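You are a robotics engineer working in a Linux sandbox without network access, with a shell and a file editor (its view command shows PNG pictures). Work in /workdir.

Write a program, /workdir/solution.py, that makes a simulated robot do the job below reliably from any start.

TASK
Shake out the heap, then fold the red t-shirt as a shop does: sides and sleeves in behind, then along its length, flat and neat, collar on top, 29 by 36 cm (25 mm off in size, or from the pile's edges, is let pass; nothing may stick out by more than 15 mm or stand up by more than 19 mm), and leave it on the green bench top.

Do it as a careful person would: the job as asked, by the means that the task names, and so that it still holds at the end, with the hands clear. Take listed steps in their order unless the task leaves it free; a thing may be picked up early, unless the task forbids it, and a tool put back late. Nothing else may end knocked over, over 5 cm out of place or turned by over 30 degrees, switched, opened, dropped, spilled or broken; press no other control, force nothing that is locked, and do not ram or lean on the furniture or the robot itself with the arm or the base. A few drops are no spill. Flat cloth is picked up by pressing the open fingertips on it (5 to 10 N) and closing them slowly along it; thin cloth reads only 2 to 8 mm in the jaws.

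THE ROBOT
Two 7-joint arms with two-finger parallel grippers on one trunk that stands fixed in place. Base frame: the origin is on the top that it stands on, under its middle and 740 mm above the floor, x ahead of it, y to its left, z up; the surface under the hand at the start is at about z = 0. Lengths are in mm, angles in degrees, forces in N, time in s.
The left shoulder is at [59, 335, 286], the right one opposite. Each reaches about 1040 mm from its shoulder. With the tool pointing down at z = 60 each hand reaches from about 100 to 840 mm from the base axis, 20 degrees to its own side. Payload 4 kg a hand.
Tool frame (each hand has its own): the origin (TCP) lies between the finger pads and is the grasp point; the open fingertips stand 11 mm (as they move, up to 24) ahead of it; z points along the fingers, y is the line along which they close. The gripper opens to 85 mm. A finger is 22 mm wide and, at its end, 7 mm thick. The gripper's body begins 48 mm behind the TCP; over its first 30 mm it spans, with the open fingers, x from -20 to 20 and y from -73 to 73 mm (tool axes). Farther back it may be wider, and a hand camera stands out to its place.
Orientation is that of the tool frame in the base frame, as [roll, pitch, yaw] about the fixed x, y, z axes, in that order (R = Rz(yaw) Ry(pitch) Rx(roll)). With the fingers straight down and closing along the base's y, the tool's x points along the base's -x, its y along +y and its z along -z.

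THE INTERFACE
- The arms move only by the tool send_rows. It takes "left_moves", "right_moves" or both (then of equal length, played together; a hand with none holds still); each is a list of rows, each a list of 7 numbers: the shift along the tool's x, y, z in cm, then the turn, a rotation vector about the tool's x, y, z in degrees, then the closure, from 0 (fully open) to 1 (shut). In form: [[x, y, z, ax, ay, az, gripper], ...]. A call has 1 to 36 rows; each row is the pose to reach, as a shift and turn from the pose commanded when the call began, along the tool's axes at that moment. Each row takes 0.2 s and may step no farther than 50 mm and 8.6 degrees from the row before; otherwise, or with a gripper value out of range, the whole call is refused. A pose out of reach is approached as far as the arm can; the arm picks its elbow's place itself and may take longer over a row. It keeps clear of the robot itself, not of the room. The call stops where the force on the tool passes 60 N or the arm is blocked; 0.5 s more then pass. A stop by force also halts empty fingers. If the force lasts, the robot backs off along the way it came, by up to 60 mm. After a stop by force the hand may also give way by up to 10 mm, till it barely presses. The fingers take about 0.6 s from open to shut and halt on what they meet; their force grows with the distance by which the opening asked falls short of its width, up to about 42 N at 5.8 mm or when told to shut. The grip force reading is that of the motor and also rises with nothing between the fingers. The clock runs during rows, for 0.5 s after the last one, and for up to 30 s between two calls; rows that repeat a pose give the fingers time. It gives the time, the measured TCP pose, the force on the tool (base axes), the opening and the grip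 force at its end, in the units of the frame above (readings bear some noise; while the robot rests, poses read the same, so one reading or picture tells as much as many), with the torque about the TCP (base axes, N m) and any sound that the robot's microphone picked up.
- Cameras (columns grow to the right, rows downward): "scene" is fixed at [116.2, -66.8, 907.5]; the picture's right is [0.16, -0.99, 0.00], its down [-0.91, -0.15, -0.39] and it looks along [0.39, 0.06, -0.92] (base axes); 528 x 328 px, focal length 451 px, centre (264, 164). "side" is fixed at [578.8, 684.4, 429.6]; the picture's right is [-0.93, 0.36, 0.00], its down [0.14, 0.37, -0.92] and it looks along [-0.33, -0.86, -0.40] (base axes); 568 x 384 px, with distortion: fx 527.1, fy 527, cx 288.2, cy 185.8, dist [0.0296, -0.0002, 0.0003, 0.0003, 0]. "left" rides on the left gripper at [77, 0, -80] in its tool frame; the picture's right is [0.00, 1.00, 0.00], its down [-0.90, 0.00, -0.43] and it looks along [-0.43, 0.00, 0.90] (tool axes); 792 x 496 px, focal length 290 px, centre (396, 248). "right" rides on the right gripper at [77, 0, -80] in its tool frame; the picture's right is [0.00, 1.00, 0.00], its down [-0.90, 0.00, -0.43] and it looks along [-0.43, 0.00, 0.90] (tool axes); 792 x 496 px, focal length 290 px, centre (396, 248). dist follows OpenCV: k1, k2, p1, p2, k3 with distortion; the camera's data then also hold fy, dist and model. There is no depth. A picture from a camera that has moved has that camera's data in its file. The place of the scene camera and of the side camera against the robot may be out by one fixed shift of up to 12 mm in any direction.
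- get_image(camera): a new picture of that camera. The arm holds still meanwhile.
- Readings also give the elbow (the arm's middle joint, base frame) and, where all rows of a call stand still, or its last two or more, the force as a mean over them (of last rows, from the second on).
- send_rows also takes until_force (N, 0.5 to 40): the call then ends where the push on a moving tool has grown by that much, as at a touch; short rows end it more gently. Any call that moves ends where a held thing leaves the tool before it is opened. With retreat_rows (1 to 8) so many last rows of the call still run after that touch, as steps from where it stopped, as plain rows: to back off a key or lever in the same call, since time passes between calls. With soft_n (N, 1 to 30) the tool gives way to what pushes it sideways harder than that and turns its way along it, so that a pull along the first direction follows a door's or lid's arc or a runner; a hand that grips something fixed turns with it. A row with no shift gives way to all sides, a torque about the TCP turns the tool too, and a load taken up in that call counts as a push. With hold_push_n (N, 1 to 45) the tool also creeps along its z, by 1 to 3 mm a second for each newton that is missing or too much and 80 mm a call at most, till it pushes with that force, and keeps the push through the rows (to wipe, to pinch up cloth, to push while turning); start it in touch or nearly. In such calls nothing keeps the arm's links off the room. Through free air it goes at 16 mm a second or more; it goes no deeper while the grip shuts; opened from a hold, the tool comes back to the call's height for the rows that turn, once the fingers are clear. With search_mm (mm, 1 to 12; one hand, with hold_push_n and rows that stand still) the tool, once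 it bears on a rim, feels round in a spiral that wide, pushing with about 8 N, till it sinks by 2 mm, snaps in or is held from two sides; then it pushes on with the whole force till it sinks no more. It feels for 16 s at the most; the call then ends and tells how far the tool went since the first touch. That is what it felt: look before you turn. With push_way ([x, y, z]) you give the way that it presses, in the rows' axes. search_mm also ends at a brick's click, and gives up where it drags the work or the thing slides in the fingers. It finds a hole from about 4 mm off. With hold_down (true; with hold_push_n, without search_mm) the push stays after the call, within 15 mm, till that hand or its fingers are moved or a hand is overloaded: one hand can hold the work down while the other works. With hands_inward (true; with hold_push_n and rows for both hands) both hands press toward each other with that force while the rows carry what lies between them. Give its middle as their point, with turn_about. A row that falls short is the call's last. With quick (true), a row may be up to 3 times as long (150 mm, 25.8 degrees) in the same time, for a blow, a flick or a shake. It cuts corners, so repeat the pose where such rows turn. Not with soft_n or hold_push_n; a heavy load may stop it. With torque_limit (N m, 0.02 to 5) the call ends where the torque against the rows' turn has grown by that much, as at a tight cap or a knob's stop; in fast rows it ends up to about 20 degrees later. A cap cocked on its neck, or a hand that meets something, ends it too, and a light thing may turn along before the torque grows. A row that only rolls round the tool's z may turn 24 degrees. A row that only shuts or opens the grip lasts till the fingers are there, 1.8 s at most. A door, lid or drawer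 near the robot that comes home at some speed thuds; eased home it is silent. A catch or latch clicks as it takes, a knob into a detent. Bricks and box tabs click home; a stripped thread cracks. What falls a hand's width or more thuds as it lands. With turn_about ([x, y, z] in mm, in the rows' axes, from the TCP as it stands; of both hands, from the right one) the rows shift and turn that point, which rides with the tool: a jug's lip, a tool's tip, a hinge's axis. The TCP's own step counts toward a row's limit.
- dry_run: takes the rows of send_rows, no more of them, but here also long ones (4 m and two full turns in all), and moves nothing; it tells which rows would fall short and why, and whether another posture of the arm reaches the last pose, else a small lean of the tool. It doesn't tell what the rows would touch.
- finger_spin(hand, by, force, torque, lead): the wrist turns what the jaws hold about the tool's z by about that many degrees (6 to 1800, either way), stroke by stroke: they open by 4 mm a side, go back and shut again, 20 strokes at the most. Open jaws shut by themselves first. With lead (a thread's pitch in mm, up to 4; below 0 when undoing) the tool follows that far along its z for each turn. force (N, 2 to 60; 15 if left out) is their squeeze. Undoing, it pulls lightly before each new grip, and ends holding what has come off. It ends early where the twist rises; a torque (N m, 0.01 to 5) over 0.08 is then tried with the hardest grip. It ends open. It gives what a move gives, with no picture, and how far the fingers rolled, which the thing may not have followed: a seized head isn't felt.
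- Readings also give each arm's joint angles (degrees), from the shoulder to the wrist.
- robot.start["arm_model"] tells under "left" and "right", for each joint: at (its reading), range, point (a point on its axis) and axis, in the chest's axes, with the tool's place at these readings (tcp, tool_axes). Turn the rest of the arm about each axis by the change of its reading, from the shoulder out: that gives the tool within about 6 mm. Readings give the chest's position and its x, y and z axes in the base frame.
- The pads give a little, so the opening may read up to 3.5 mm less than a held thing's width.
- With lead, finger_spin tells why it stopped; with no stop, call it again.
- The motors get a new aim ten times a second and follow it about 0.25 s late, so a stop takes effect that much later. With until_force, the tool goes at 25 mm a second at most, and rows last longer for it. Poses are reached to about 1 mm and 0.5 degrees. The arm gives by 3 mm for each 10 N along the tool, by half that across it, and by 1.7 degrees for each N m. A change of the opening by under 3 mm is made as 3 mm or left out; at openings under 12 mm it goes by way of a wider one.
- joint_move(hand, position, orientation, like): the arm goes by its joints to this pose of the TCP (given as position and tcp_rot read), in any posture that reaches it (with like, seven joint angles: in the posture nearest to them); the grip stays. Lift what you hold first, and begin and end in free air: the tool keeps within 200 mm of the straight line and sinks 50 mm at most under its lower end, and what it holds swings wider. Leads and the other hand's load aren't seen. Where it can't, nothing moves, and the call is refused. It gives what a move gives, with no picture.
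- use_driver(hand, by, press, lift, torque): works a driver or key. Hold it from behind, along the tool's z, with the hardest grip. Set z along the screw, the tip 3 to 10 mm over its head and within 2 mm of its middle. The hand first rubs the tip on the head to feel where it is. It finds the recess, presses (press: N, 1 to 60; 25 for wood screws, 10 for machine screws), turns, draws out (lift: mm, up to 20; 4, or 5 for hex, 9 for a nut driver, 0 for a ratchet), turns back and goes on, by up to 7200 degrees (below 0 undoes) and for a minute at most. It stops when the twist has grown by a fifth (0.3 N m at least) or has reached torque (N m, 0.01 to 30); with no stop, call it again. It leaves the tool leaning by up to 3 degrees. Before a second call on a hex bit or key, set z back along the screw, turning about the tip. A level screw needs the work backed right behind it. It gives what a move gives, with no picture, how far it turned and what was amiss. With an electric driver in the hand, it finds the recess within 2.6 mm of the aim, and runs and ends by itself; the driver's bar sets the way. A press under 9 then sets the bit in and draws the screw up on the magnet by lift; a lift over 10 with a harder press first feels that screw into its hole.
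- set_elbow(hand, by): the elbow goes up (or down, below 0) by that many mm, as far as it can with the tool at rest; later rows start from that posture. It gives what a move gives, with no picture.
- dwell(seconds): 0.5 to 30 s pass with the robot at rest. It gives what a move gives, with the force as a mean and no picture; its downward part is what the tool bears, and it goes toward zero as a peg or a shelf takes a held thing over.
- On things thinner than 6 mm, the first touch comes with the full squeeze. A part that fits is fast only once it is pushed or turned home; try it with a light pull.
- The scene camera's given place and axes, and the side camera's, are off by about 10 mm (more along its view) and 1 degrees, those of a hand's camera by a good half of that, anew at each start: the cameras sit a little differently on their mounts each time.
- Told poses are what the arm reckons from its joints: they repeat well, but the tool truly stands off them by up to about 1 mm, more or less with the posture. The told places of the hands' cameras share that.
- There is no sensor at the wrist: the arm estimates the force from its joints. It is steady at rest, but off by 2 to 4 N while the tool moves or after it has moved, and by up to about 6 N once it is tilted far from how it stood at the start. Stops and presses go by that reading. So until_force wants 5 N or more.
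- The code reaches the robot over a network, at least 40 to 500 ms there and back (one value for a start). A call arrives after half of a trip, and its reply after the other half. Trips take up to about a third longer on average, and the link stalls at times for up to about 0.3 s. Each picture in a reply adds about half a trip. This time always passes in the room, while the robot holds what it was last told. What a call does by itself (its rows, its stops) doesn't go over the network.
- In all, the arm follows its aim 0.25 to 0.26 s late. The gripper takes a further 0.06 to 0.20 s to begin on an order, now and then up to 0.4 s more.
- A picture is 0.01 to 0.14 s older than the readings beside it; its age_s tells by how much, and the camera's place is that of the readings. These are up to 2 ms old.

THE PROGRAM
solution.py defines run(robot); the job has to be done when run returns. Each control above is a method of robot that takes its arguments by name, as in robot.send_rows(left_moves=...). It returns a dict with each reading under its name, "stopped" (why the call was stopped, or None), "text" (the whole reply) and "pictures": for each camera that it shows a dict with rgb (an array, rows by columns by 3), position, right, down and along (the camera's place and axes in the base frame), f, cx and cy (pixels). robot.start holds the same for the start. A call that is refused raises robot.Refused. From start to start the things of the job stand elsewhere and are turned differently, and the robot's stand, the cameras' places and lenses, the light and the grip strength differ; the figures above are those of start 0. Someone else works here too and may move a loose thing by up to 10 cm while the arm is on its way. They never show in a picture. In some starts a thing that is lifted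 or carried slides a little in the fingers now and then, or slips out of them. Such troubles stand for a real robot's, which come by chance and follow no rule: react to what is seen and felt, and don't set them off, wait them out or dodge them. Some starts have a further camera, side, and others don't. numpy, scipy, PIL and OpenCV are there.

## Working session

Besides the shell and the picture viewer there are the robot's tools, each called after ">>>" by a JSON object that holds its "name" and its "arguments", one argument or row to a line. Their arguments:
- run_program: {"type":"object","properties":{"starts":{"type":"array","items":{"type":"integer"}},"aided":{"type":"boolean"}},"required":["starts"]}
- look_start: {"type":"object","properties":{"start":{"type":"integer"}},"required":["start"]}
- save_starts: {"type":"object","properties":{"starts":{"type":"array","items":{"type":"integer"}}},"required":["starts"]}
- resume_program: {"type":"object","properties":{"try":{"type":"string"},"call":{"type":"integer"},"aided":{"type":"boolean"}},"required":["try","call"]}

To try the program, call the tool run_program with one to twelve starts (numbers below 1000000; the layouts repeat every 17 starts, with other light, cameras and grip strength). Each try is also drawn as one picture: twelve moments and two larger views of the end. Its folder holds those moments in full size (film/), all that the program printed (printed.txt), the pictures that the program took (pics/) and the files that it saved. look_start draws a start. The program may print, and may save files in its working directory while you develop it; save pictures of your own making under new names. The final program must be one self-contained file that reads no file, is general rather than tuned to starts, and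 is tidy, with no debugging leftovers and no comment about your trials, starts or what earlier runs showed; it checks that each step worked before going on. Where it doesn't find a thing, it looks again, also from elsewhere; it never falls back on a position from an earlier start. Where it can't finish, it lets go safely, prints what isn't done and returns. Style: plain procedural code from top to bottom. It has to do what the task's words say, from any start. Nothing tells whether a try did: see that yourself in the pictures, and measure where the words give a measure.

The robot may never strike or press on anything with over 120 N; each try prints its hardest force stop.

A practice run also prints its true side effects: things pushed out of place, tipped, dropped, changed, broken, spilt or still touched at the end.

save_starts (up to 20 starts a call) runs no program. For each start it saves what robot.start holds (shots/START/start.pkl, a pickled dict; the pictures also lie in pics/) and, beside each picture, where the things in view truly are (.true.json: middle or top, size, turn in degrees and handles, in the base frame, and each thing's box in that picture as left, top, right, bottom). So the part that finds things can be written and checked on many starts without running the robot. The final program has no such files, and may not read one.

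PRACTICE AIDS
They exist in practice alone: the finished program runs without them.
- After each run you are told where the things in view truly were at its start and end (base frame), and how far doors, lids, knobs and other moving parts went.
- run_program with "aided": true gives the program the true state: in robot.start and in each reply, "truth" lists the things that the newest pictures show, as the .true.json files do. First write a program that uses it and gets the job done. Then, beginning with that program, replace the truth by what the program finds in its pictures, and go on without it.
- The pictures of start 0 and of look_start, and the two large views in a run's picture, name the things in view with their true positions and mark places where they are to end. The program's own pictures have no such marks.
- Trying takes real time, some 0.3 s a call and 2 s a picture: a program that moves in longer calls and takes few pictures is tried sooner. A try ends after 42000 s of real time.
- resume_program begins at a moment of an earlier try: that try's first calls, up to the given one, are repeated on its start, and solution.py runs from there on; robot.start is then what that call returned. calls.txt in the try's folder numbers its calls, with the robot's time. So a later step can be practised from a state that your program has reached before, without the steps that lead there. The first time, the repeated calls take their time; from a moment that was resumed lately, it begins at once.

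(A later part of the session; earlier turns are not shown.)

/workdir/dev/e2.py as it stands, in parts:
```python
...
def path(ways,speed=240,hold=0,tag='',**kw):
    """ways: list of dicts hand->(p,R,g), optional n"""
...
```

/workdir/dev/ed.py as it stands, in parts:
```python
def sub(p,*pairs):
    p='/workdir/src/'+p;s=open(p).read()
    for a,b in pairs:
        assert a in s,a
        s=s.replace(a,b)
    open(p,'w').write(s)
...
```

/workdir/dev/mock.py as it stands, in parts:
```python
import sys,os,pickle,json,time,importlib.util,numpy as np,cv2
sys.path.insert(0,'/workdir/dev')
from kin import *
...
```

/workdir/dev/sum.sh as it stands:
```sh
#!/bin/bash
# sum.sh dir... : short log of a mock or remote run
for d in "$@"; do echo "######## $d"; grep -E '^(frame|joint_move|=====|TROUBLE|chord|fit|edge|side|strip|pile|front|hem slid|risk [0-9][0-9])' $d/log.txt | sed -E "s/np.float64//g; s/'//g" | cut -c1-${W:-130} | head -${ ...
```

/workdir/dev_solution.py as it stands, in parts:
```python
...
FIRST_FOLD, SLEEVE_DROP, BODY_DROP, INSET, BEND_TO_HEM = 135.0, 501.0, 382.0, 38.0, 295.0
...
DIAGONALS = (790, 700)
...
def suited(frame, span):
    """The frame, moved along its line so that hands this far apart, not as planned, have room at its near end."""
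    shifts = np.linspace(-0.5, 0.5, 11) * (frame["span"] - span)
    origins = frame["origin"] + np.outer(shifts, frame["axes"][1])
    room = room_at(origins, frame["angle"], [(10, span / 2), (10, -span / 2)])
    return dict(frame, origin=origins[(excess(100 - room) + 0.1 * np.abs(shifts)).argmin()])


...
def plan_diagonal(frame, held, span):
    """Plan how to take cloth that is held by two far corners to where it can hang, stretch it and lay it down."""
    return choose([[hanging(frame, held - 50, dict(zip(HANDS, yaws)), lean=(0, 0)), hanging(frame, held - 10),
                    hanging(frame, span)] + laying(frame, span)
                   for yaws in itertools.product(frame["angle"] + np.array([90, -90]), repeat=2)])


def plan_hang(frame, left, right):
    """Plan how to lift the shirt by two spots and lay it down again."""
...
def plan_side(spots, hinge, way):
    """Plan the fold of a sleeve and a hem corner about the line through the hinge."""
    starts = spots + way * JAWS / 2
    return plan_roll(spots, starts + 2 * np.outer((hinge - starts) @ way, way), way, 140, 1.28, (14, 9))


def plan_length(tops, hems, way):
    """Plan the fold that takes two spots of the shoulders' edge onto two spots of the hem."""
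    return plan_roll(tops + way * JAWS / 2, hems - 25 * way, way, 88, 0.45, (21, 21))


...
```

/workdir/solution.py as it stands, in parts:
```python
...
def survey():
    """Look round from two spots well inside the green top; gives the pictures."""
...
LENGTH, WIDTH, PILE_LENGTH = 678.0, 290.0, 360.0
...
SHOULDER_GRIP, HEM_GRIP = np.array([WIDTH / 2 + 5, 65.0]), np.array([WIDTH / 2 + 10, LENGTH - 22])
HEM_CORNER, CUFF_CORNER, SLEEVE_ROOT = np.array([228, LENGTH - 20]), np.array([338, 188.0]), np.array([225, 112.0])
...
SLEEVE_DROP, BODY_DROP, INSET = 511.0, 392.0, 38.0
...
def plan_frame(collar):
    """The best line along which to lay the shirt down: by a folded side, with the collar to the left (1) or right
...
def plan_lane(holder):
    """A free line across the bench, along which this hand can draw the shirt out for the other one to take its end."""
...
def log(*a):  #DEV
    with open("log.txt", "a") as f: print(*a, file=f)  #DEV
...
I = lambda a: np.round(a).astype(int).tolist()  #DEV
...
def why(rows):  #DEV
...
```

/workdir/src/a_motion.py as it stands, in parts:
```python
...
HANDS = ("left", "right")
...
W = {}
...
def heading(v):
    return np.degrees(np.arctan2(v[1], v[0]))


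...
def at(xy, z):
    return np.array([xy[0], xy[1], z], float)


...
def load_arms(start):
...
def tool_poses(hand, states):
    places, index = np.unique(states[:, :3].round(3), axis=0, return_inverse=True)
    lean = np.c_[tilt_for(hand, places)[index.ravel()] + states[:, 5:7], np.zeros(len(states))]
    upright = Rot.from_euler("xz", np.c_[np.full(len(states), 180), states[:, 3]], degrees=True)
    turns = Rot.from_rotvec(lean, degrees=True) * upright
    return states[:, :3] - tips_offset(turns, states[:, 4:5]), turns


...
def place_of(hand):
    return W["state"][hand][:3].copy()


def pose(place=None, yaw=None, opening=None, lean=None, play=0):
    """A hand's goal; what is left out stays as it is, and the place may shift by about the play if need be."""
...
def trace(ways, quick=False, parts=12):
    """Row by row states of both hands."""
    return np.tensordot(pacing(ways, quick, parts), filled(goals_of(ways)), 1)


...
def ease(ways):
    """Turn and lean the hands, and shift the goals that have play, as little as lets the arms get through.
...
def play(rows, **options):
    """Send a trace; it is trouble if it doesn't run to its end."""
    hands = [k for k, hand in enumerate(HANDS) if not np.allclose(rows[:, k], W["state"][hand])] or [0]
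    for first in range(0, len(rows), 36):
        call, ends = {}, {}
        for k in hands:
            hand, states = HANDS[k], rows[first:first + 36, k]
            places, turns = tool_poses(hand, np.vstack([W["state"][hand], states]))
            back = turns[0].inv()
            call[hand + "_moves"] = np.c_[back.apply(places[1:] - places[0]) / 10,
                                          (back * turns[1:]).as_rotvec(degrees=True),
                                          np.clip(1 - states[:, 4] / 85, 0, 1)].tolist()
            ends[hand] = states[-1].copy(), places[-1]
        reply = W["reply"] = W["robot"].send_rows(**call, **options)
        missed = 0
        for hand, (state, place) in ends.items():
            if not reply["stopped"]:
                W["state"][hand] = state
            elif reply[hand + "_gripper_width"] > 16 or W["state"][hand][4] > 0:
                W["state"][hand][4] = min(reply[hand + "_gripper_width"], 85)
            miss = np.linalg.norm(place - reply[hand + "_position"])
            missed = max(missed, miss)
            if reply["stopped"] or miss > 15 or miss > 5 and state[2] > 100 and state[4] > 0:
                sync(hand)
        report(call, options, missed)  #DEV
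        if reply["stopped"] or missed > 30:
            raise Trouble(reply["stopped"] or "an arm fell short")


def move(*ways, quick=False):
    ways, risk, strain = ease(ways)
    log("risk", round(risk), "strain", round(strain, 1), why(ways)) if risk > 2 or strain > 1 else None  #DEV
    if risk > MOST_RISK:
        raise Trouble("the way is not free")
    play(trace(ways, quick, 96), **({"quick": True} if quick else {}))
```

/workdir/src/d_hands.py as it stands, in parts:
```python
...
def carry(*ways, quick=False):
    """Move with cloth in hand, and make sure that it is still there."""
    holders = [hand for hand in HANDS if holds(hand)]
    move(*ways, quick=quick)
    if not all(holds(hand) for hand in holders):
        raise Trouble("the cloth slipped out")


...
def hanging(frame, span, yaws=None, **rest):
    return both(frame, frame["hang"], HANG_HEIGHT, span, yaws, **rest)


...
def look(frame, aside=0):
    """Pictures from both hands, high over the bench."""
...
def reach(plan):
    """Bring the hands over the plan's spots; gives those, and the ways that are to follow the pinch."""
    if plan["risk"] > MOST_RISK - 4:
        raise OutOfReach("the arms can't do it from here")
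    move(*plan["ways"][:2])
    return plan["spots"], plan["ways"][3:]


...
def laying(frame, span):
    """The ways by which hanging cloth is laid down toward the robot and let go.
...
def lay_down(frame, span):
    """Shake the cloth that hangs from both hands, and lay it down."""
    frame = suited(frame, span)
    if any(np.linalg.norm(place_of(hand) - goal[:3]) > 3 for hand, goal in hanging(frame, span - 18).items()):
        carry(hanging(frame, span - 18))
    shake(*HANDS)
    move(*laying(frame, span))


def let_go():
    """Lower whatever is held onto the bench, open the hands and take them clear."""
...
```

```bash
cd /workdir && cat > /tmp/e.py <<'E'
import sys;sys.path.insert(0,'/workdir/dev')
from ed import *
sub('d_hands.py',('''    if any(np.linalg.norm(place_of(hand) - goal[:3]) > 3 for hand, goal in hanging(frame, span - 18).items()):
        carry(hanging(frame, span - 18))
''','''    carry(hanging(frame, span - 18))
'''))
sub('a_motion.py',('''W["state"][hand])] or [0]
    for first in range(0, len(rows), 36):''','''W["state"][hand])]
    for first in range(0, len(rows) if hands else 0, 36):'''))
E
python3 /tmp/e.py; cat > dev/probe.py <<'E'


def dry(name, ways):
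    ways, risk, _ = ease(ways)
    rows = trace(ways, parts=96); rows = rows[::-int(np.ceil(len(rows) / 36))][::-1]; call = {}
    for k, hand in enumerate(HANDS):
        places, turns = tool_poses(hand, np.vstack([W["state"][hand], rows[:, k]])); back = turns[0].inv()
        call[hand + "_moves"] = np.c_[back.apply(places[1:] - places[0]) / 10, (back * turns[1:]).as_rotvec(degrees=True), np.clip(1 - rows[:, k, 4] / 85, 0, 1)].tolist()
    text = W["robot"].dry_run(**call)["text"] if hasattr(W["robot"], "dry_run") else ""
    log("DRY", name, "risk", round(risk), why(ways), "||", text.replace("\n", " | ")[:700])
    if "short" in text:
        for k, row in enumerate(rows): log("      row", k + 1, I(row[0]), I(row[1]))


def run(robot):
    W.clear(); W.update(robot=robot, reply=robot.start, cast={}, fix={}); load_arms(robot.start)
    survey(); W["lanes"] = {hand: plan_lane(hand) for hand in HANDS}
    W["frames"] = {collar: plan_frame(collar) for collar in (1, -1)}
    W["diagonals"] = [plan_frame(0, span) for span in DIAGONALS]
    def attempt(name, act):
        try: act()
        except (Trouble, robot.Refused) as t: log("TROUBLE", name, t); let_go()
    for frame, span in zip(W["diagonals"] + W["diagonals"][1:], (790, 700, 600)):
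        def act():
            move(*plan_diagonal(suited(frame, span), span, span)["ways"][:2]); dry(f"diagonal {span}", laying(suited(frame, span), span))
        attempt("diagonal", act)
    for collar, frame in W["frames"].items():
        if frame["cost"] > W["frames"][-collar]["cost"] + 45: continue
        middle, (ahead, across) = (SHOULDER_GRIP[1] + HEM_GRIP[1]) / 2, frame["axes"]
        spots = lambda *points: frame["origin"] + (np.array(points) + [FIRST_FOLD, -middle]) @ [ahead, -collar * across]
        sleeve = (min(CUFF_CORNER[0], frame["extent"] - FIRST_FOLD - 16), CUFF_CORNER[1]); lanes = (INSET - FIRST_FOLD, WIDTH - INSET - FIRST_FOLD)
        def hang():
            look(frame); plan = plan_hang(frame, *spots(SHOULDER_GRIP, HEM_GRIP)[::collar]); reach(plan); dry(f"hang {collar} down", plan["ways"][2:5])
            move(*plan["ways"][3:5]); dry(f"hang {collar} lay", laying(frame, 592)); move({h: pose(opening=50) for h in HANDS})
        def side():
            look(frame); plan = plan_side(spots(sleeve, HEM_CORNER), frame["origin"] + WIDTH * ahead, -ahead); reach(plan); dry(f"side {collar}", plan["ways"][2:])
        def length():
            look(frame); plan = plan_length(*[spots(*[(x, y) for x in lanes]) for y in (28, LENGTH)], -collar * across); reach(plan)
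            log("F3 yaws", I(plan["ways"][1]["left"]), I(plan["ways"][1]["right"]), "way", round(heading(-collar * across)))
            dry(f"length {collar}", plan["ways"][2:] + [{h: pose(at(c, z), opening=26, lean=(0, 0)) for h, c in zip(plan["spots"], spots(*[(x + o, LENGTH - BEND_TO_HEM) for x, o in zip(lanes, (-12, 12))]))} for z in (75, 10)])
        for act in (hang, side, length): attempt(act.__name__, act)
    raise RuntimeError("probe only")
E
cat src/[a-z]_*.py dev/probe.py > solution.py; ./build.sh; sleep 200; dev/sum.sh loc/14_4 loc/3_3 | grep -v ^frame
```

```text
######## loc/14_4
===== {folds: 0, hangs: 0, stuck: 0} 18.4
chord 413 4.3
chord 608 4.3
risk 17 strain 4.8 left joint 4 3 row 26 at [189, 559, 8, 74, 38, 2, -1]; right joint 7 0 row 8 at [373, -210, 317, -104, 0, -6, -
===== {folds: 0, hangs: 0, stuck: 0} 106.9
fit [(1485, (1.0), [119, 496, 390]), (295, (0.43), [54, 391, 77]), (157, (0.35), [27, 305, -9])]
edge [-293, 379] bow 43 share 1.0
front -0.021
side 1 1.0 0.0 turn 167
side -1 1.0 0.0 turn 50
######## loc/3_3
===== {folds: 0, hangs: 0, stuck: 0} 18.7
chord 382 4.3
chord 570 4.3
===== {folds: 0, hangs: 0, stuck: 0} 103.0
fit [(1021, (0.84), [39, 356, -93]), (335, (0.46), [95, 392, 151]), (236, (0.38), [335, -90, -181])]
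edge [-152, 409] bow 40 share 0.84
front -0.062
side 1 1.0 0.0 turn -38
side -1 0.67 0.0 turn 174
===== {folds: 0, hangs: 2, stuck: 0} 136.4
fit [(913, (0.98), [347, 202, -241]), (725, (0.83), [174, 308, 446]), (286, (0.39), [75, 523, 33])]
edge [-6, -120] bow 37 share 0.98
front -0.011
side 1 0.96 1.0 turn 2
side -1 0.0 1.0 turn -172
joint_move left [414, 333, 451, -93, 85, 8, 3] [6, 6, -1, 72, 9, 102, 88] 169.8
===== {folds: 0, hangs: 3, stuck: 0} 169.8
fit [(1167, (0.96), [0, 216, -204]), (507, (0.52), [68, 444, 78]), (622, (0.66), [201, 72, 456])]
edge [-6, 46] bow 5 share 0.96
front -0.021
side 1 1.0 0.77 turn -6
side -1 0.0 0.0 turn 179
===== {folds: 0, hangs: 4, stuck: 0} 197.9
fit [(1137, (0.99), [-5, 209, -221]), (680, (0.8), [183, 223, 475]), (339, (0.46), [59, 447, 38])]
edge [-4, 2] bow 5 share 0.99
front -0.015
===== {folds: 1, hangs: 4, stuck: 0} 219.0
strip [676, 275] [13, 3] [6, 6] widths [261, 263, 269, 268, 270, 271, 276, 280, 281]
hem slid [19, 14]
hem slid [24, 7]
hem slid [23, 20]
hem slid [25, 21]
hem slid [30, 28]
risk 74 strain 0.0 arms -56 row/balls [4, 12, 13] at [113, 234, 6, 3, 26, 0, 0] [355, 247, 6, -25, 26, 0, 0]
risk 65 strain 4.0 left joint 4 4 row 0 at [138, 236, 103, 2, 26, 2, -11]; arms -57 row/balls [3, 11, 11] at [169, 233, 82, 0, 26,
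===== {folds: 2, hangs: 4, stuck: 0} 262.7
pile [395, 430] [5, 4] [18, 19] widths [373, 421, 433, 444, 305]
Not done: the folded shirt is not as neat as asked.
clock 263 awake 165 compute 66.4 real 263
```

```bash
cd /workdir; pgrep -af mock.py | head -3; tail -3 solution.py | cut -c1-120; dev/sum.sh loc/14_4 loc/1_5 loc/4_6 loc/7_1 loc/13_2 loc/0_1 loc/12_3 | grep -vE '^(frame|side|front)' | cut -c1-110
```

```text
10492 xargs -P2 -I{} sh -c set -- {}; OMP_NUM_THREADS=1 OPENBLAS_NUM_THREADS=1 python3 dev/mock.py dev_solution.py $1 $2 > loc/o_$1_$2.txt 2>&1
10704 sh -c set -- 13 2; OMP_NUM_THREADS=1 OPENBLAS_NUM_THREADS=1 python3 dev/mock.py dev_solution.py $1 $2 > loc/o_$1_$2.txt 2>&1
            dry(f"length {collar}", plan["ways"][2:] + [{h: pose(at(c, z), opening=26, lean=(0, 0)) for h, c in zip(plan
        for act in (hang, side, length): attempt(act.__name__, act)
    raise RuntimeError("probe only")
######## loc/14_4
===== {folds: 0, hangs: 0, stuck: 0} 18.4
chord 413 4.3
chord 608 4.3
risk 17 strain 4.8 left joint 4 3 row 26 at [189, 559, 8, 74, 38, 2, -1]; right joint 7 0 row 8 at [373, -210,
===== {folds: 0, hangs: 0, stuck: 0} 106.9
fit [(1485, (1.0), [119, 496, 390]), (295, (0.43), [54, 391, 77]), (157, (0.35), [27, 305, -9])]
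edge [-293, 379] bow 43 share 1.0
risk 10 strain 12.6 right joint 4 0 row 1 at [41, -132, 20, -28, 42, 6, -3]; right room 7 row 7 at [41, -132, 
===== {folds: 0, hangs: 2, stuck: 0} 136.7
fit [(977, (0.91), [182, 282, 601]), (664, (0.65), [333, 119, -44]), (490, (0.5), [112, 516, 330])]
edge [-12, -88] bow 19 share 0.91
===== {folds: 0, hangs: 3, stuck: 0} 162.4
fit [(828, (0.81), [184, 221, 577]), (780, (0.7), [338, 118, -91]), (342, (0.45), [123, 449, 319])]
edge [47, -123] bow 20 share 0.81
===== {folds: 0, hangs: 4, stuck: 0} 187.6
fit [(1128, (0.9), [174, 286, 567]), (816, (0.74), [332, 76, -73]), (364, (0.45), [105, 485, 268])]
edge [0, -59] bow 7 share 0.9
===== {folds: 0, hangs: 5, stuck: 0} 213.0
fit [(1103, (0.94), [178, 260, 569]), (696, (0.68), [334, 82, -81]), (360, (0.47), [118, 451, 289])]
edge [14, -83] bow 8 share 0.94
===== {folds: 0, hangs: 6, stuck: 0} 238.2
fit [(1236, (0.99), [172, 288, 575]), (656, (0.66), [329, 50, -56]), (347, (0.44), [104, 484, 269])]
edge [-3, 7] bow 9 share 0.99
===== {folds: 1, hangs: 6, stuck: 0} 255.7
strip [685, 281] [16, 13] [9, 13] widths [269, 272, 272, 273, 272, 275, 275, 280, 305]
hem slid [17, 17]
hem slid [31, 31]
hem slid [22, 22]
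hem slid [32, 32]
risk 20 strain 7.0 right room -4 row 2 at [266, -155, 124, 82, 0, 1, 21]
hem slid [11, 11]
risk 55 strain 8.4 left room 2 row 3 at [64, -185, 21, -22, 42, 9, -1]; right room 14 row 3 at [258, -211, 21,
TROUBLE the way is not free
===== {folds: 2, hangs: 6, stuck: 0.5} 295.1
pile [439, 381] [5, 14] [15, 5] widths [378, 395, 382, 334, 308]
Not done: the folded shirt is not as neat as asked.
280.1 right HIT room -0
clock 295 awake 183 compute 199.6 real 388
######## loc/1_5
===== {folds: 0, hangs: 0, stuck: 0} 18.4
chord 503 4.3
chord 537 4.3
chord 532 4.3
===== {folds: 0, hangs: 0, stuck: 0} 131.4
fit [(1280, (0.89), [120, 632, 544]), (351, (0.47), [67, 521, 290]), (84, (0.3), [29, 448, 149])]
edge [-312, 308] bow 65 share 0.89
===== {folds: 0, hangs: 1, stuck: 0} 163.6
fit [(980, (0.66), [178, 276, 576]), (440, (0.47), [102, 517, 317]), (72, (0.34), [60, 468, 138])]
edge [8, 19] bow 33 share 0.66
===== {folds: 0, hangs: 3, stuck: 0} 192.4
fit [(1127, (0.78), [179, 267, 601]), (400, (0.46), [119, 471, 391]), (408, (0.51), [349, 114, -70])]
edge [-3, -73] bow 14 share 0.78
===== {folds: 0, hangs: 4, stuck: 0} 219.1
fit [(1316, (0.93), [176, 271, 557]), (750, (0.68), [331, 73, -77]), (410, (0.47), [108, 485, 267])]
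edge [8, -63] bow 23 share 0.93
===== {folds: 0, hangs: 5, stuck: 0} 243.9
fit [(1228, (0.84), [178, 274, 594]), (357, (0.44), [115, 479, 357]), (422, (0.52), [348, 121, -81])]
edge [-4, 3] bow 5 share 0.84
===== {folds: 1, hangs: 5, stuck: 0} 262.0
strip [672, 287] [12, 2] [4, 3] widths [281, 284, 283, 283, 287, 289, 290, 286, 255]
hem slid [42, 42]
hem slid [14, 14]
hem slid [12, 12]
hem slid [15, 100]
hem slid [9, 9]
risk 46 strain 10.2 right joint 4 2 row 9 at [324, -287, 25, 126, 42, -3, 7]; right room -5 row 11 at [324, -2
TROUBLE the way is not free
===== {folds: 2, hangs: 5, stuck: 0.5} 300.7
pile [414, 419] [2, 16] [11, 14] widths [395, 417, 446, 327, 298]
Not done: the folded shirt is not as neat as asked.
clock 301 awake 208 compute 63.5 real 259
######## loc/4_6
===== {folds: 0, hangs: 0, stuck: 0} 18.4
chord 590 4.3
chord 549 4.3
risk 12 strain 1.8 right joint 4 0 row 22 at [36, -139, 7, 56, 0, 6, 2]; right room 7 row 26 at [26, -136, 8, 
===== {folds: 0, hangs: 0, stuck: 0} 97.7
fit [(457, (0.51), [121, 380, 196]), (416, (0.5), [171, 124, 458]), (358, (0.57), [321, -155, -134])]
chord 523 4.3
chord 564 4.3
chord 531 4.3
chord 568 4.3
risk 58 strain 1.3 right short 14 row 15 at [171, -185, 106, -109, 0, -1, 0] q [-81, -20, -116, 138, -22, 43, 
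TROUBLE the way is not free
===== {folds: 0, hangs: 0, stuck: 0.5} 266.8
chord 567 4.3
chord 570 4.3
Not done: the shirt is not folded.
clock 341 awake 285 compute 63.2 real 273
######## loc/7_1
===== {folds: 0, hangs: 0, stuck: 0} 19.7
chord 366 4.3
chord 561 4.3
===== {folds: 0, hangs: 0, stuck: 0} 102.0
fit [(1191, (0.84), [20, 309, -159]), (179, (0.38), [80, 446, 118]), (227, (0.45), [222, -29, 429])]
edge [-227, 411] bow 50 share 0.84
joint_move right [351, -230, 450, -117, 85, 0, 0] [18, -2, -1, 80, 0, 99, -136] 137.9
===== {folds: 0, hangs: 2, stuck: 0} 137.9
fit [(1104, (0.98), [330, 109, -283]), (903, (0.89), [156, 423, 338]), (563, (0.53), [39, 445, -159])]
edge [9, -127] bow 33 share 0.98
===== {folds: 0, hangs: 3, stuck: 0} 167.2
fit [(1153, (0.99), [-26, 113, -274]), (726, (0.83), [162, 380, 369]), (394, (0.46), [42, 442, -124])]
edge [-7, -13] bow 5 share 0.99
joint_move right [351, -230, 450, 63, 85, 0, 0] [18, -2, -1, 80, 0, 99, 44] 187.9
===== {folds: 1, hangs: 3, stuck: 0} 187.9
strip [677, 274] [13, 5] [5, 8] widths [260, 263, 265, 268, 269, 271, 271, 276, 285]
hem slid [28, 18]
hem slid [14, 10]
hem slid [7, 7]
hem slid [15, 6]
hem slid [17, 5]
===== {folds: 2, hangs: 3, stuck: 0} 231.1
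pile [406, 459] [5, 26] [16, 17] widths [436, 459, 471, 354, 280]
Not done: the folded shirt is not as neat as asked.
clock 231 awake 159 compute 89.4 real 232
######## loc/13_2
===== {folds: 0, hangs: 0, stuck: 0} 18.0
chord 333 4.3
chord 556 4.3
===== {folds: 0, hangs: 0, stuck: 0} 99.9
######## loc/0_1
######## loc/12_3grep: loc/12_3/log.txt: No such file or directory
```

>>> {"name": "run_program", "arguments": {
  "starts": [14,1,4,7,3,13,0,12,6,16,5,9],
  "aided": true
}}

```text
start 14: the program crashed; ended at 107 s after 34 calls; force stops 0; side effects: none; picture: runs/014_start14/film.png
truly, at the start (base frame, mm): green bench top top [35.0, -33.0, 0.0], turned 45.0 degrees; red t-shirt middle [456.0, 147.0, 44.0], its own corners (two of the hem, then the upper outer ends) [[537.0, 99.0, 5.0], [436.0, 137.0, 2.0], [596.0, 204.0, 12.0], [477.0, 58.0, 1.0]], the middle of its top edge [385.0, 238.0, 4.0], 12% lying open; twine spool middle [752.0, 344.0, 39.0], turned 45.0 degrees; red tape gun middle [513.0, 574.0, 29.0], turned -35.0 degrees
truly, at the end (base frame, mm): green bench top top [35.0, -33.0, 0.0], turned 45.0 degrees; red t-shirt middle [456.0, 147.0, 44.0], its own corners (two of the hem, then the upper outer ends) [[537.0, 99.0, 5.0], [436.0, 137.0, 2.0], [596.0, 204.0, 12.0], [477.0, 58.0, 1.0]], the middle of its top edge [385.0, 238.0, 4.0], 12% lying open; red tape gun middle [513.0, 574.0, 29.0], turned -35.0 degrees; brown carton right wall middle [649.0, 744.0, 4.0], turned to 2.0 degrees (shut 90.0, open 0.0); brown carton right bottom flap middle [589.0, 804.0, 4.0], turned to -0.0 degrees (shut 90.0, open 0.0); brown carton right top flap middle [709.0, 684.0, 4.0], turned to -0.0 degrees (shut 90.0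, open 0.0); brown carton back wall middle [674.0, 769.0, 11.0], turned to 178.0 degrees (shut 90.0, open 0.0); brown carton back bottom flap middle [611.0, 832.0, 11.0], turned to 0.0 degrees (shut 90.0, open 0.0); twine spool middle [752.0, 344.0, 39.0], turned 45.0 degrees; brown carton back top flap middle [737.0, 706.0, 11.0], turned to 0.0 degrees (shut 90.0, open 0.0)
truly, parts that move: brown carton right wall turns from 90 (shut) to 0 (open) degrees: 2 at the start, 2 to 2 on the way, 2 at the end; brown carton right top flap turns from 90 (shut) to 0 (open) degrees: -0 at the start, -0 to -0 on the way, -0 at the end; brown carton back wall turns from 90 (shut) to 0 (open) degrees: 178 at the start, 178 to 178 on the way, 178 at the end; brown carton back top flap turns from 90 (shut) to 0 (open) degrees: 0 at the start, 0 to 0 on the way, 0 at the end; brown carton back bottom flap turns from 90 (shut) to 0 (open) degrees: 0 at the start, 0 to 0 on the way, 0 at the end; brown carton right bottom flap turns from 90 (shut) to 0 (open) degrees: -0 at the start, -0 to -0 on the way, -0 at the end
Traceback (most recent call last):
  File "solution.py", line 1542, in run
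    raise RuntimeError("probe only")
RuntimeError: probe only

start 1: the program crashed; ended at 139 s after 55 calls; force stops 0; side effects: none; picture: runs/014_start1/film.png
truly, at the start (base frame, mm): green bench top top [105.0, 37.0, 0.0], turned 45.0 degrees; red t-shirt middle [516.0, 244.0, 44.0], its own corners (two of the hem, then the upper outer ends) [[596.0, 193.0, 5.0], [496.0, 236.0, 2.0], [658.0, 297.0, 12.0], [533.0, 155.0, 1.0]], the middle of its top edge [448.0, 338.0, 4.0], 12% lying open; red tape gun middle [584.0, 645.0, 29.0], turned -35.0 degrees; twine spool middle [822.0, 415.0, 39.0], turned 45.0 degrees
truly, at the end (base frame, mm): green bench top top [105.0, 37.0, 0.0], turned 45.0 degrees; red t-shirt middle [516.0, 244.0, 44.0], its own corners (two of the hem, then the upper outer ends) [[596.0, 193.0, 5.0], [496.0, 236.0, 2.0], [658.0, 297.0, 12.0], [533.0, 155.0, 1.0]], the middle of its top edge [448.0, 338.0, 4.0], 12% lying open
truly, parts that move: brown carton right wall turns from 90 (shut) to 0 (open) degrees: 2 at the start, 2 to 2 on the way, 2 at the end; brown carton right top flap turns from 90 (shut) to 0 (open) degrees: -0 at the start, -0 to -0 on the way, -0 at the end; brown carton back top flap turns from 90 (shut) to 0 (open) degrees: 0 at the start, 0 to 0 on the way, 0 at the end; brown carton back wall turns from 90 (shut) to 0 (open) degrees: 178 at the start, 178 to 178 on the way, 178 at the end
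Traceback (most recent call last):
  File "solution.py", line 1542, in run
    raise RuntimeError("probe only")
RuntimeError: probe only

start 4: the program crashed; ended at 132 s after 54 calls; force stops 0; side effects: none; picture: runs/014_start4/film.png
truly, at the start (base frame, mm): green bench top top [105.0, -33.0, 0.0], turned 45.0 degrees; red t-shirt middle [469.0, 237.0, 44.0], its own corners (two of the hem, then the upper outer ends) [[535.0, 170.0, 5.0], [448.0, 234.0, 2.0], [620.0, 255.0, 12.0], [465.0, 146.0, 1.0]], the middle of its top edge [425.0, 344.0, 4.0], 12% lying open
truly, at the end (base frame, mm): green bench top top [105.0, -33.0, 0.0], turned 45.0 degrees; red t-shirt middle [469.0, 237.0, 44.0], its own corners (two of the hem, then the upper outer ends) [[535.0, 170.0, 5.0], [448.0, 234.0, 2.0], [620.0, 255.0, 12.0], [465.0, 146.0, 1.0]], the middle of its top edge [425.0, 344.0, 4.0], 12% lying open; blue shorts middle [-160.0, -477.0, 33.0], its own corners (two of the hem, then the upper outer ends) [[-136.0, -517.0, 1.0], [-50.0, -419.0, 1.0], [-125.0, -346.0, 6.0], [-247.0, -432.0, 2.0]], the middle of its top edge [-121.0, -409.0, 1.0], 18% lying open
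truly, parts that move: brown carton right top flap turns from 90 (shut) to 0 (open) degrees: -0 at the start, -0 to -0 on the way, -0 at the end
Traceback (most recent call last):
  File "solution.py", line 1542, in run
    raise RuntimeError("probe only")
RuntimeError: probe only

start 7: the program crashed; ended at 142 s after 56 calls; force stops 0; side effects: none; picture: runs/014_start7/film.png
truly, at the start (base frame, mm): green bench top top [105.0, -104.0, 0.0], turned 45.0 degrees; red t-shirt middle [523.0, 90.0, 44.0], its own corners (two of the hem, then the upper outer ends) [[607.0, 47.0, 4.0], [504.0, 80.0, 2.0], [660.0, 155.0, 12.0], [548.0, 3.0, 1.0]], the middle of its top edge [447.0, 177.0, 4.0], 12% lying open
truly, at the end (base frame, mm): green bench top top [105.0, -104.0, 0.0], turned 45.0 degrees; red t-shirt middle [523.0, 90.0, 44.0], its own corners (two of the hem, then the upper outer ends) [[607.0, 47.0, 4.0], [504.0, 80.0, 2.0], [660.0, 155.0, 12.0], [548.0, 3.0, 1.0]], the middle of its top edge [447.0, 177.0, 4.0], 12% lying open; blue shorts middle [-160.0, -548.0, 33.0], its own corners (two of the hem, then the upper outer ends) [[-135.0, -588.0, 1.0], [-50.0, -489.0, 1.0], [-125.0, -416.0, 6.0], [-247.0, -503.0, 2.0]], the middle of its top edge [-121.0, -480.0, 1.0], 18% lying open
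truly, parts that move: brown carton right top flap turns from 90 (shut) to 0 (open) degrees: -0 at the start, -0 to -0 on the way, -0 at the end; brown carton right wall turns from 90 (shut) to 0 (open) degrees: 2 at the start, 2 to 2 on the way, 2 at the end; brown carton back top flap turns from 90 (shut) to 0 (open) degrees: 0 at the start, 0 to 0 on the way, 0 at the end; brown carton right bottom flap turns from 90 (shut) to 0 (open) degrees: -0 at the start, -0 to -0 on the way, -0 at the end; brown carton back wall turns from 90 (shut) to 0 (open) degrees: 178 at the start, 178 to 178 on the way, 178 at the end
Traceback (most recent call last):
  File "solution.py", line 1542, in run
    raise RuntimeError("probe only")
RuntimeError: probe only

start 3: the program crashed; ended at 141 s after 58 calls; force stops 0; side effects: none; picture: runs/014_start3/film.png
truly, at the start (base frame, mm): green bench top top [148.0, -99.0, 0.0], turned 90.0 degrees; red t-shirt middle [340.0, 359.0, 44.0], its own corners (two of the hem, then the upper outer ends) [[434.0, 354.0, 5.0], [326.0, 342.0, 2.0], [438.0, 475.0, 12.0], [399.0, 290.0, 1.0]], the middle of its top edge [235.0, 408.0, 4.0], 12% lying open; twine spool middle [388.0, 675.0, 39.0], turned 90.0 degrees
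truly, at the end (base frame, mm): red t-shirt middle [340.0, 359.0, 44.0], its own corners (two of the hem, then the upper outer ends) [[434.0, 354.0, 5.0], [326.0, 342.0, 2.0], [438.0, 475.0, 12.0], [399.0, 290.0, 1.0]], the middle of its top edge [235.0, 408.0, 4.0], 12% lying open; blue shorts middle [274.0, -601.0, 33.0], its own corners (two of the hem, then the upper outer ends) [[320.0, -611.0, 1.0], [311.0, -481.0, 1.0], [206.0, -483.0, 6.0], [181.0, -631.0, 2.0]], the middle of its top edge [254.0, -525.0, 1.0], 18% lying open
Traceback (most recent call last):
  File "solution.py", line 1542, in run
    raise RuntimeError("probe only")
RuntimeError: probe only

start 13: the program crashed; ended at 124 s after 53 calls; force stops 0; side effects: none; picture: runs/014_start13/film.png
truly, at the start (base frame, mm): green bench top top [248.0, -199.0, 0.0], turned 90.0 degrees; red t-shirt middle [425.0, 228.0, 44.0], its own corners (two of the hem, then the upper outer ends) [[519.0, 241.0, 5.0], [416.0, 208.0, 2.0], [499.0, 361.0, 12.0], [497.0, 172.0, 1.0]], the middle of its top edge [313.0, 254.0, 4.0], 12% lying open
truly, at the end (base frame, mm): green bench top top [248.0, -199.0, 0.0], turned 90.0 degrees; red t-shirt middle [425.0, 228.0, 43.0], its own corners (two of the hem, then the upper outer ends) [[519.0, 241.0, 5.0], [416.0, 208.0, 2.0], [499.0, 361.0, 12.0], [497.0, 172.0, 1.0]], the middle of its top edge [313.0, 254.0, 4.0], 12% lying open; blue shorts middle [375.0, -701.0, 33.0], its own corners (two of the hem, then the upper outer ends) [[420.0, -711.0, 1.0], [411.0, -581.0, 1.0], [307.0, -582.0, 6.0], [281.0, -731.0, 2.0]], the middle of its top edge [354.0, -625.0, 1.0], 18% lying open
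Traceback (most recent call last):
  File "solution.py", line 1542, in run
    raise RuntimeError("probe only")
RuntimeError: probe only

start 0: the program crashed; ended at 111 s after 54 calls; force stops 0; side effects: none; picture: runs/014_start0/film.png
truly, at the start (base frame, mm): green bench top top [348.0, -199.0, 0.0], turned 90.0 degrees; red t-shirt middle [428.0, 259.0, 44.0], its own corners (two of the hem, then the upper outer ends) [[520.0, 236.0, 5.0], [411.0, 245.0, 2.0], [548.0, 353.0, 12.0], [472.0, 179.0, 1.0]], the middle of its top edge [335.0, 327.0, 4.0], 12% lying open
truly, at the end (base frame, mm): green bench top top [348.0, -199.0, 0.0], turned 90.0 degrees; red t-shirt middle [427.0, 259.0, 43.0], its own corners (two of the hem, then the upper outer ends) [[520.0, 236.0, 5.0], [411.0, 245.0, 2.0], [547.0, 353.0, 12.0], [472.0, 179.0, 1.0]], the middle of its top edge [335.0, 327.0, 4.0], 12% lying open; blue shorts middle [475.0, -700.0, 33.0], its own corners (two of the hem, then the upper outer ends) [[520.0, -711.0, 1.0], [511.0, -581.0, 1.0], [407.0, -582.0, 6.0], [381.0, -731.0, 2.0]], the middle of its top edge [454.0, -625.0, 1.0], 18% lying open
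Traceback (most recent call last):
  File "solution.py", line 1542, in run
    raise RuntimeError("probe only")
RuntimeError: probe only

start 12: the program crashed; ended at 123 s after 53 calls; force stops 0; side effects: none; picture: runs/014_start12/film.png
truly, at the start (base frame, mm): green bench top top [348.0, 201.0, 0.0], turned 90.0 degrees; red t-shirt middle [522.0, 673.0, 44.0], its own corners (two of the hem, then the upper outer ends) [[616.0, 686.0, 4.0], [513.0, 653.0, 2.0], [595.0, 806.0, 12.0], [594.0, 617.0, 1.0]], the middle of its top edge [410.0, 699.0, 4.0], 12% lying open; blue shorts middle [474.0, -300.0, 33.0], its own corners (two of the hem, then the upper outer ends) [[520.0, -311.0, 1.0], [511.0, -181.0, 1.0], [406.0, -182.0, 6.0], [381.0, -331.0, 2.0]], the middle of its top edge [454.0, -225.0, 1.0], 18% lying open
truly, at the end (base frame, mm): green bench top top [348.0, 201.0, 0.0], turned 90.0 degrees; red t-shirt middle [522.0, 673.0, 44.0], its own corners (two of the hem, then the upper outer ends) [[616.0, 686.0, 4.0], [513.0, 653.0, 2.0], [595.0, 806.0, 12.0], [594.0, 617.0, 1.0]], the middle of its top edge [410.0, 699.0, 4.0], 12% lying open; blue shorts middle [474.0, -300.0, 33.0], its own corners (two of the hem, then the upper outer ends) [[520.0, -311.0, 1.0], [511.0, -181.0, 1.0], [406.0, -182.0, 6.0], [381.0, -331.0, 2.0]], the middle of its top edge [454.0, -225.0, 1.0], 18% lying open
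Traceback (most recent call last):
  File "solution.py", line 1542, in run
    raise RuntimeError("probe only")
RuntimeError: probe only

start 6: the program crashed; ended at 91 s after 35 calls; force stops 0; side effects: none; picture: runs/014_start6/film.png
truly, at the start (base frame, mm): green bench top top [298.0, -249.0, 0.0], turned 90.0 degrees; red t-shirt middle [499.0, 243.0, 44.0], its own corners (two of the hem, then the upper outer ends) [[593.0, 252.0, 5.0], [489.0, 223.0, 2.0], [579.0, 372.0, 12.0], [568.0, 183.0, 1.0]], the middle of its top edge [388.0, 274.0, 4.0], 12% lying open
truly, at the end (base frame, mm): green bench top top [298.0, -249.0, 0.0], turned 90.0 degrees; red t-shirt middle [499.0, 243.0, 44.0], its own corners (two of the hem, then the upper outer ends) [[593.0, 252.0, 5.0], [489.0, 223.0, 2.0], [579.0, 372.0, 12.0], [568.0, 183.0, 1.0]], the middle of its top edge [388.0, 274.0, 4.0], 12% lying open; red tape gun middle [207.0, 519.0, 29.0], turned 10.0 degrees; twine spool middle [538.0, 525.0, 39.0], turned 90.0 degrees
Traceback (most recent call last):
  File "solution.py", line 1542, in run
    raise RuntimeError("probe only")
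RuntimeError: probe only

start 16: the program crashed; ended at 111 s after 52 calls; force stops 0; side effects: none; picture: runs/014_start16/film.png
truly, at the start (base frame, mm): green bench top top [298.0, -199.0, 0.0], turned 90.0 degrees; red t-shirt middle [415.0, 226.0, 44.0], its own corners (two of the hem, then the upper outer ends) [[500.0, 268.0, 5.0], [412.0, 204.0, 2.0], [443.0, 375.0, 12.0], [501.0, 195.0, 1.0]], the middle of its top edge [300.0, 216.0, 4.0], 12% lying open
truly, at the end (base frame, mm): green bench top top [298.0, -199.0, 0.0], turned 90.0 degrees; red t-shirt middle [415.0, 226.0, 43.0], its own corners (two of the hem, then the upper outer ends) [[500.0, 268.0, 5.0], [412.0, 204.0, 2.0], [443.0, 375.0, 12.0], [501.0, 195.0, 1.0]], the middle of its top edge [300.0, 216.0, 4.0], 12% lying open
Traceback (most recent call last):
  File "solution.py", line 1542, in run
    raise RuntimeError("probe only")
RuntimeError: probe only

start 5: the program crashed; ended at 112 s after 58 calls; force stops 0; side effects: none; picture: runs/014_start5/film.png
truly, at the start (base frame, mm): green bench top top [348.0, -149.0, 0.0], turned 90.0 degrees; red t-shirt middle [405.0, 314.0, 44.0], its own corners (two of the hem, then the upper outer ends) [[500.0, 308.0, 5.0], [392.0, 296.0, 2.0], [505.0, 428.0, 12.0], [464.0, 243.0, 1.0]], the middle of its top edge [301.0, 363.0, 4.0], 12% lying open; twine spool middle [588.0, 625.0, 39.0], turned 90.0 degrees; red tape gun middle [257.0, 619.0, 29.0], turned 10.0 degrees
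truly, at the end (base frame, mm): green bench top top [348.0, -149.0, 0.0], turned 90.0 degrees; red t-shirt middle [405.0, 314.0, 44.0], its own corners (two of the hem, then the upper outer ends) [[500.0, 308.0, 5.0], [392.0, 296.0, 2.0], [505.0, 428.0, 12.0], [464.0, 243.0, 1.0]], the middle of its top edge [301.0, 363.0, 4.0], 12% lying open; blue shorts middle [475.0, -650.0, 33.0], its own corners (two of the hem, then the upper outer ends) [[520.0, -661.0, 1.0], [511.0, -531.0, 1.0], [407.0, -532.0, 6.0], [381.0, -681.0, 2.0]], the middle of its top edge [454.0, -575.0, 1.0], 18% lying open
Traceback (most recent call last):
  File "solution.py", line 1542, in run
    raise RuntimeError("probe only")
RuntimeError: probe only

start 9: the program crashed; ended at 107 s after 54 calls; force stops 0; side effects: none; picture: runs/014_start9/film.png
truly, at the start (base frame, mm): green bench top top [348.0, -249.0, 0.0], turned 90.0 degrees; red t-shirt middle [419.0, 195.0, 44.0], its own corners (two of the hem, then the upper outer ends) [[511.0, 216.0, 5.0], [411.0, 174.0, 2.0], [481.0, 333.0, 12.0], [496.0, 145.0, 1.0]], the middle of its top edge [305.0, 212.0, 4.0], 12% lying open
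truly, at the end (base frame, mm): green bench top top [348.0, -249.0, 0.0], turned 90.0 degrees; red t-shirt middle [419.0, 195.0, 43.0], its own corners (two of the hem, then the upper outer ends) [[511.0, 217.0, 4.0], [411.0, 174.0, 2.0], [481.0, 334.0, 12.0], [495.0, 145.0, 1.0]], the middle of its top edge [305.0, 212.0, 4.0], 12% lying open; blue shorts middle [475.0, -750.0, 33.0], its own corners (two of the hem, then the upper outer ends) [[520.0, -761.0, 1.0], [511.0, -631.0, 1.0], [407.0, -632.0, 6.0], [381.0, -781.0, 2.0]], the middle of its top edge [454.0, -675.0, 1.0], 18% lying open
Traceback (most recent call last):
  File "solution.py", line 1542, in run
    raise RuntimeError("probe only")
RuntimeError: probe only
```

```bash
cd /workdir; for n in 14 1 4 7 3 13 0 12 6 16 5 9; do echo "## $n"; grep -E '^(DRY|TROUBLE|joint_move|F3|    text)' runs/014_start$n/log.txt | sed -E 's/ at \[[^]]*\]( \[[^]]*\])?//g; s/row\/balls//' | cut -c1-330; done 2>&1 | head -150
```

```text
## 14
DRY diagonal 790 risk 8 right joint 4 1 row 21; right room 11 row 25 || every row is in reach
DRY diagonal 700 risk 10 right joint 7 0 row 19 || every row is in reach
DRY diagonal 600 risk 0 right joint 4 4 row 27 || every row is in reach
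DRY hang 1 down risk 0  || every row is in reach
DRY hang 1 lay risk 1  || every row is in reach
DRY side 1 risk 0 left joint 4 3 row 18 || every row is in reach
F3 yaws [172, 531, 110, -2, 42, 5, -1, 0] [386, 521, 110, 93, 42, 0, 16, 0] way -93
DRY length 1 risk 2 left joint 4 0 row 8 || every row is in reach
## 1
DRY diagonal 790 risk 14 right joint 4 2 row 28; right room 10 row 27 || every row is in reach
DRY diagonal 700 risk 0  || every row is in reach
DRY diagonal 600 risk 0  || every row is in reach
DRY hang 1 down risk 0  || every row is in reach
DRY hang 1 lay risk 0  || every row is in reach
DRY side 1 risk 0  || every row is in reach
F3 yaws [155, 547, 110, 5, 42, 5, 3, 0] [369, 559, 110, 94, 42, 1, 18, 0] way -87
DRY length 1 risk 0 left joint 4 3 row 2 || every row is in reach
DRY hang -1 down risk 0  || every row is in reach
DRY hang -1 lay risk 0 right joint 4 3 row 25 || every row is in reach
DRY side -1 risk 0  || every row is in reach
F3 yaws [143, -74, 110, -3, 42, 0, 0, 0] [357, -85, 110, -3, 42, 0, 6, 0] way 87
DRY length -1 risk 0 left joint 4 3 row 28 || every row is in reach
## 4
DRY diagonal 790 risk 12 right joint 4 0 row 16; right room 9 row 27 || every row is in reach
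DRY diagonal 700 risk 11 right joint 4 0 row 23; right room 6 row 27 || every row is in reach
DRY diagonal 600 risk 13 right joint 4 0 row 16; right room 6 row 27 || every row is in reach
DRY hang 1 down risk 0  || every row is in reach
DRY hang 1 lay risk 0 right joint 4 3 row 27 || every row is in reach
DRY side 1 risk 0  || every row is in reach
F3 yaws [237, 453, 110, -13, 42, 8, 1, 0] [443, 397, 110, -104, 42, 2, 5, 0] way -105
DRY length 1 risk 0 left joint 4 3 row 2 || every row is in reach
DRY hang -1 down risk 0  || every row is in reach
DRY hang -1 lay risk 12 right joint 4 0 row 22; right room 7 row 26 || every row is in reach
DRY side -1 risk 0  || every row is in reach
F3 yaws [77, -144, 110, -15, 42, 0, -1, 0] [283, -200, 110, -15, 42, 2, 0, 0] way 75
DRY length -1 risk 0  || every row is in reach
## 7
DRY diagonal 790 risk 2 right joint 4 3 row 23 || every row is in reach
DRY diagonal 700 risk 2 right joint 4 2 row 24 || every row is in reach
DRY diagonal 600 risk 9 right joint 4 0 row 18 || every row is in reach
DRY hang 1 down risk 0  || every row is in reach
DRY hang 1 lay risk 1 right joint 4 3 row 28 || every row is in reach
DRY side 1 risk 0  || every row is in reach
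F3 yaws [278, 434, 110, -18, 42, 3, -1, 0] [481, 367, 110, 72, 42, 1, 4, 0] way -108
DRY length 1 risk 0 left joint 4 3 row 1 || every row is in reach
DRY hang -1 down risk 1 right joint 4 2 row 2 || every row is in reach
DRY hang -1 lay risk 2 right joint 4 3 row 22 || every row is in reach
DRY side -1 risk 0  || every row is in reach
F3 yaws [32, -176, 110, -27, 42, 0, 0, 0] [223, -274, 110, -21, 42, 12, -1, 0] way 63
DRY length -1 risk 0 right joint 4 3 row 2 || every row is in reach
## 3
    text []
    text []
    text []
TROUBLE diagonal an arm fell short
DRY diagonal 700 risk 1 left joint 4 3 row 20; right joint 4 3 row 18 || every row is in reach
DRY diagonal 600 risk 4 left joint 4 3 row 19; right joint 4 4 row 19; right room 12 row 5 || every row is in reach
DRY hang 1 down risk 0  || every row is in reach
DRY hang 1 lay risk 0 left joint 4 3 row 18; right joint 4 4 row 18 || every row is in reach
DRY side 1 risk 0 left joint 4 3 row 17 || every row is in reach
F3 yaws [164, 459, 110, -4, 42, 16, 9, 0] [378, 447, 110, 93, 42, 3, 11, 0] way -93
DRY length 1 risk 2 left joint 4 2 row 2 || every row is in reach
DRY hang -1 down risk 0  || every row is in reach
DRY hang -1 lay risk 0 left joint 4 3 row 19; right joint 4 3 row 28 || every row is in reach
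DRY side -1 risk 5 left joint 4 3 row 22 || every row is in reach
F3 yaws [84, -159, 110, -9, 42, -1, -3, 0] [295, -193, 110, -10, 42, 1, 0, 0] way 81
DRY length -1 risk 4 left joint 4 0 row 16 || every row is in reach
## 13
DRY diagonal 790 risk 0 left joint 4 3 row 23 || every row is in reach
DRY diagonal 700 risk 0 left joint 4 3 row 19 || every row is in reach
DRY diagonal 600 risk 0 left joint 4 4 row 20; right joint 4 3 row 20 || every row is in reach
DRY hang 1 down risk 0  || every row is in reach
DRY hang 1 lay risk 0 left joint 4 4 row 28; right joint 4 3 row 21 || every row is in reach
DRY side 1 risk 0  || every row is in reach
F3 yaws [301, 205, 110, 15, 42, -1, 0, 0] [95, 148, 110, 15, 42, 0, 0, 0] way -75
DRY length 1 risk 0  || every row is in reach
DRY hang -1 down risk 0 right joint 4 3 row 2 || every row is in reach
DRY hang -1 lay risk 2 left joint 4 3 row 20 || every row is in reach
DRY side -1 risk 0  || every row is in reach
F3 yaws [36, -223, 110, -25, 42, -7, -15, 0] [237, -298, 110, 157, 42, 9, -1, 0] way 69
DRY length -1 risk 21 left joint 4 3 row 13; left room -26 row 2; right joint 4 4 row 2 || every row is in reach
## 0
DRY diagonal 790 risk 0 left joint 4 3 row 20; right joint 4 3 row 19 || every row is in reach
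DRY diagonal 700 risk 1 left joint 4 3 row 18; right joint 4 3 row 19 || every row is in reach
DRY diagonal 600 risk 0 left joint 4 3 row 20; right joint 4 3 row 17 || every row is in reach
DRY hang 1 down risk 0  || every row is in reach
DRY hang 1 lay risk 0 right joint 4 4 row 21 || every row is in reach
DRY side 1 risk 0  || every row is in reach
F3 yaws [375, 197, 110, 9, 42, 0, 0, 0] [164, 163, 110, 9, 42, 0, 0, 0] way -81
DRY length 1 risk 0  || every row is in reach
DRY hang -1 down risk 0  || every row is in reach
DRY hang -1 lay risk 0 left joint 4 3 row 18 || every row is in reach
DRY side -1 risk 0  || every row is in reach
F3 yaws [443, -431, 110, -90, 42, -2, 12, 0] [229, -443, 110, 0, 42, -7, 1, 0] way 93
DRY length -1 risk 0 right joint 4 3 row 2 || every row is in reach
## 12
DRY diagonal 790 risk 0  || every row is in reach
DRY diagonal 700 risk 0 left joint 4 3 row 21; right joint 4 3 row 19 || every row is in reach
DRY diagonal 600 risk 0 left joint 4 3 row 20; right joint 4 3 row 21 || every row is in reach
DRY hang 1 down risk 0  || every row is in reach
DRY hang 1 lay risk 0 left joint 4 3 row 19; right joint 4 3 row 27 || every row is in reach
DRY side 1 risk 0  || every row is in reach
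F3 yaws [413, 474, 110, 5, 42, 0, -3, 0] [201, 451, 110, 102, 42, 5, 7, 0] way -84
DRY length 1 risk 0  || every row is in reach
DRY hang -1 down risk 0  || every row is in reach
DRY hang -1 lay risk 0  || every row is in reach
DRY side -1 risk 0  || every row is in reach
F3 yaws [158, -62, 110, -12, 42, 0, 0, 0] [367, -107, 110, -12, 42, 0, 0, 0] way 78
DRY length -1 risk 2 arms 16  [40, 10, 11] || every row is in reach
## 6
DRY diagonal 790 risk 0 left joint 4 3 row 21 || every row is in reach
DRY diagonal 700 risk 1 left joint 4 3 row 19; right joint 4 3 row 20 || every row is in reach
DRY diagonal 600 risk 0 left joint 4 3 row 21; right joint 4 3 row 22 || every row is in reach
DRY hang 1 down risk 0  || every row is in reach
DRY hang 1 lay risk 0 right joint 4 4 row 22 || every row is in reach
DRY side 1 risk 0  || every row is in reach
F3 yaws [328, 204, 110, 15, 42, 0, 0, 0] [122, 148, 110, 15, 42, 0, 0, 0] way -75
DRY length 1 risk 0  || every row is in reach
## 16
DRY diagonal 790 risk 1 left joint 4 3 row 20 || every row is in reach
DRY diagonal 700 risk 0 left joint 4 3 row 18; right joint 4 3 row 20 || every row is in reach
DRY diagonal 600 risk 0 left joint 4 3 row 21; right joint 4 3 row 18 || every row is in reach
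DRY hang 1 down risk 0  || every row is in reach
DRY hang 1 lay risk 0 right joint 4 3 row 22 || every row is in reach
DRY side 1 risk 0  || every row is in reach
F3 yaws [329, 215, 110, 15, 42, 0, 0, 0] [122, 160, 110, 15, 42, 0, 0, 0] way -75
DRY length 1 risk 0  || every row is in reach
DRY hang -1 down risk 0 right joint 4 3 row 2 || every row is in reach
DRY hang -1 lay risk 1 right joint 4 2 row 23 || every row is in reach
DRY side -1 risk 0  || every row is in reach
F3 yaws [38, -200, 110, -22, 42, -1, -2, 0] [229, -298, 110, -21, 42, 9, -2, 0] way 63
DRY length -1 risk 0 right joint 4 3 row 3 || every row is in reach
## 5
DRY diagonal 790 risk 0 left joint 4 3 row 21; right joint 4 4 row 20 || every row is in reach
DRY diagonal 700 risk 0 left joint 4 3 row 18; right joint 4 3 row 19 || every row is in reach
DRY diagonal 600 risk 0 left joint 4 3 row 20; right joint 4 3 row 18 || every row is in reach
DRY hang 1 down risk 0  || every row is in reach
DRY hang 1 lay risk 0 left joint 4 4 row 20; right joint 4 4 row 21 || every row is in reach
DRY side 1 risk 0  || every row is in reach
F3 yaws [376, 196, 110, 9, 42, 0, 0, 0] [164, 163, 110, 9, 42, 0, 0, 0] way -81
DRY length 1 risk 0  || every row is in reach
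DRY hang -1 down risk 0  || every row is in reach
DRY hang -1 lay risk 0  || every row is in reach
DRY side -1 risk 0  || every row is in reach
F3 yaws [130, -174, 110, -21, 42, 0, 0, 0] [329, -251, 110, -21, 42, 1, 0, 0] way 69
DRY length -1 risk 0  || every row is in reach
## 9
DRY diagonal 790 risk 0 left joint 4 3 row 21; right joint 4 4 row 20 || every row is in reach
DRY diagonal 700 risk 0 left joint 4 3 row 17; right joint 4 3 row 19 || every row is in reach
```

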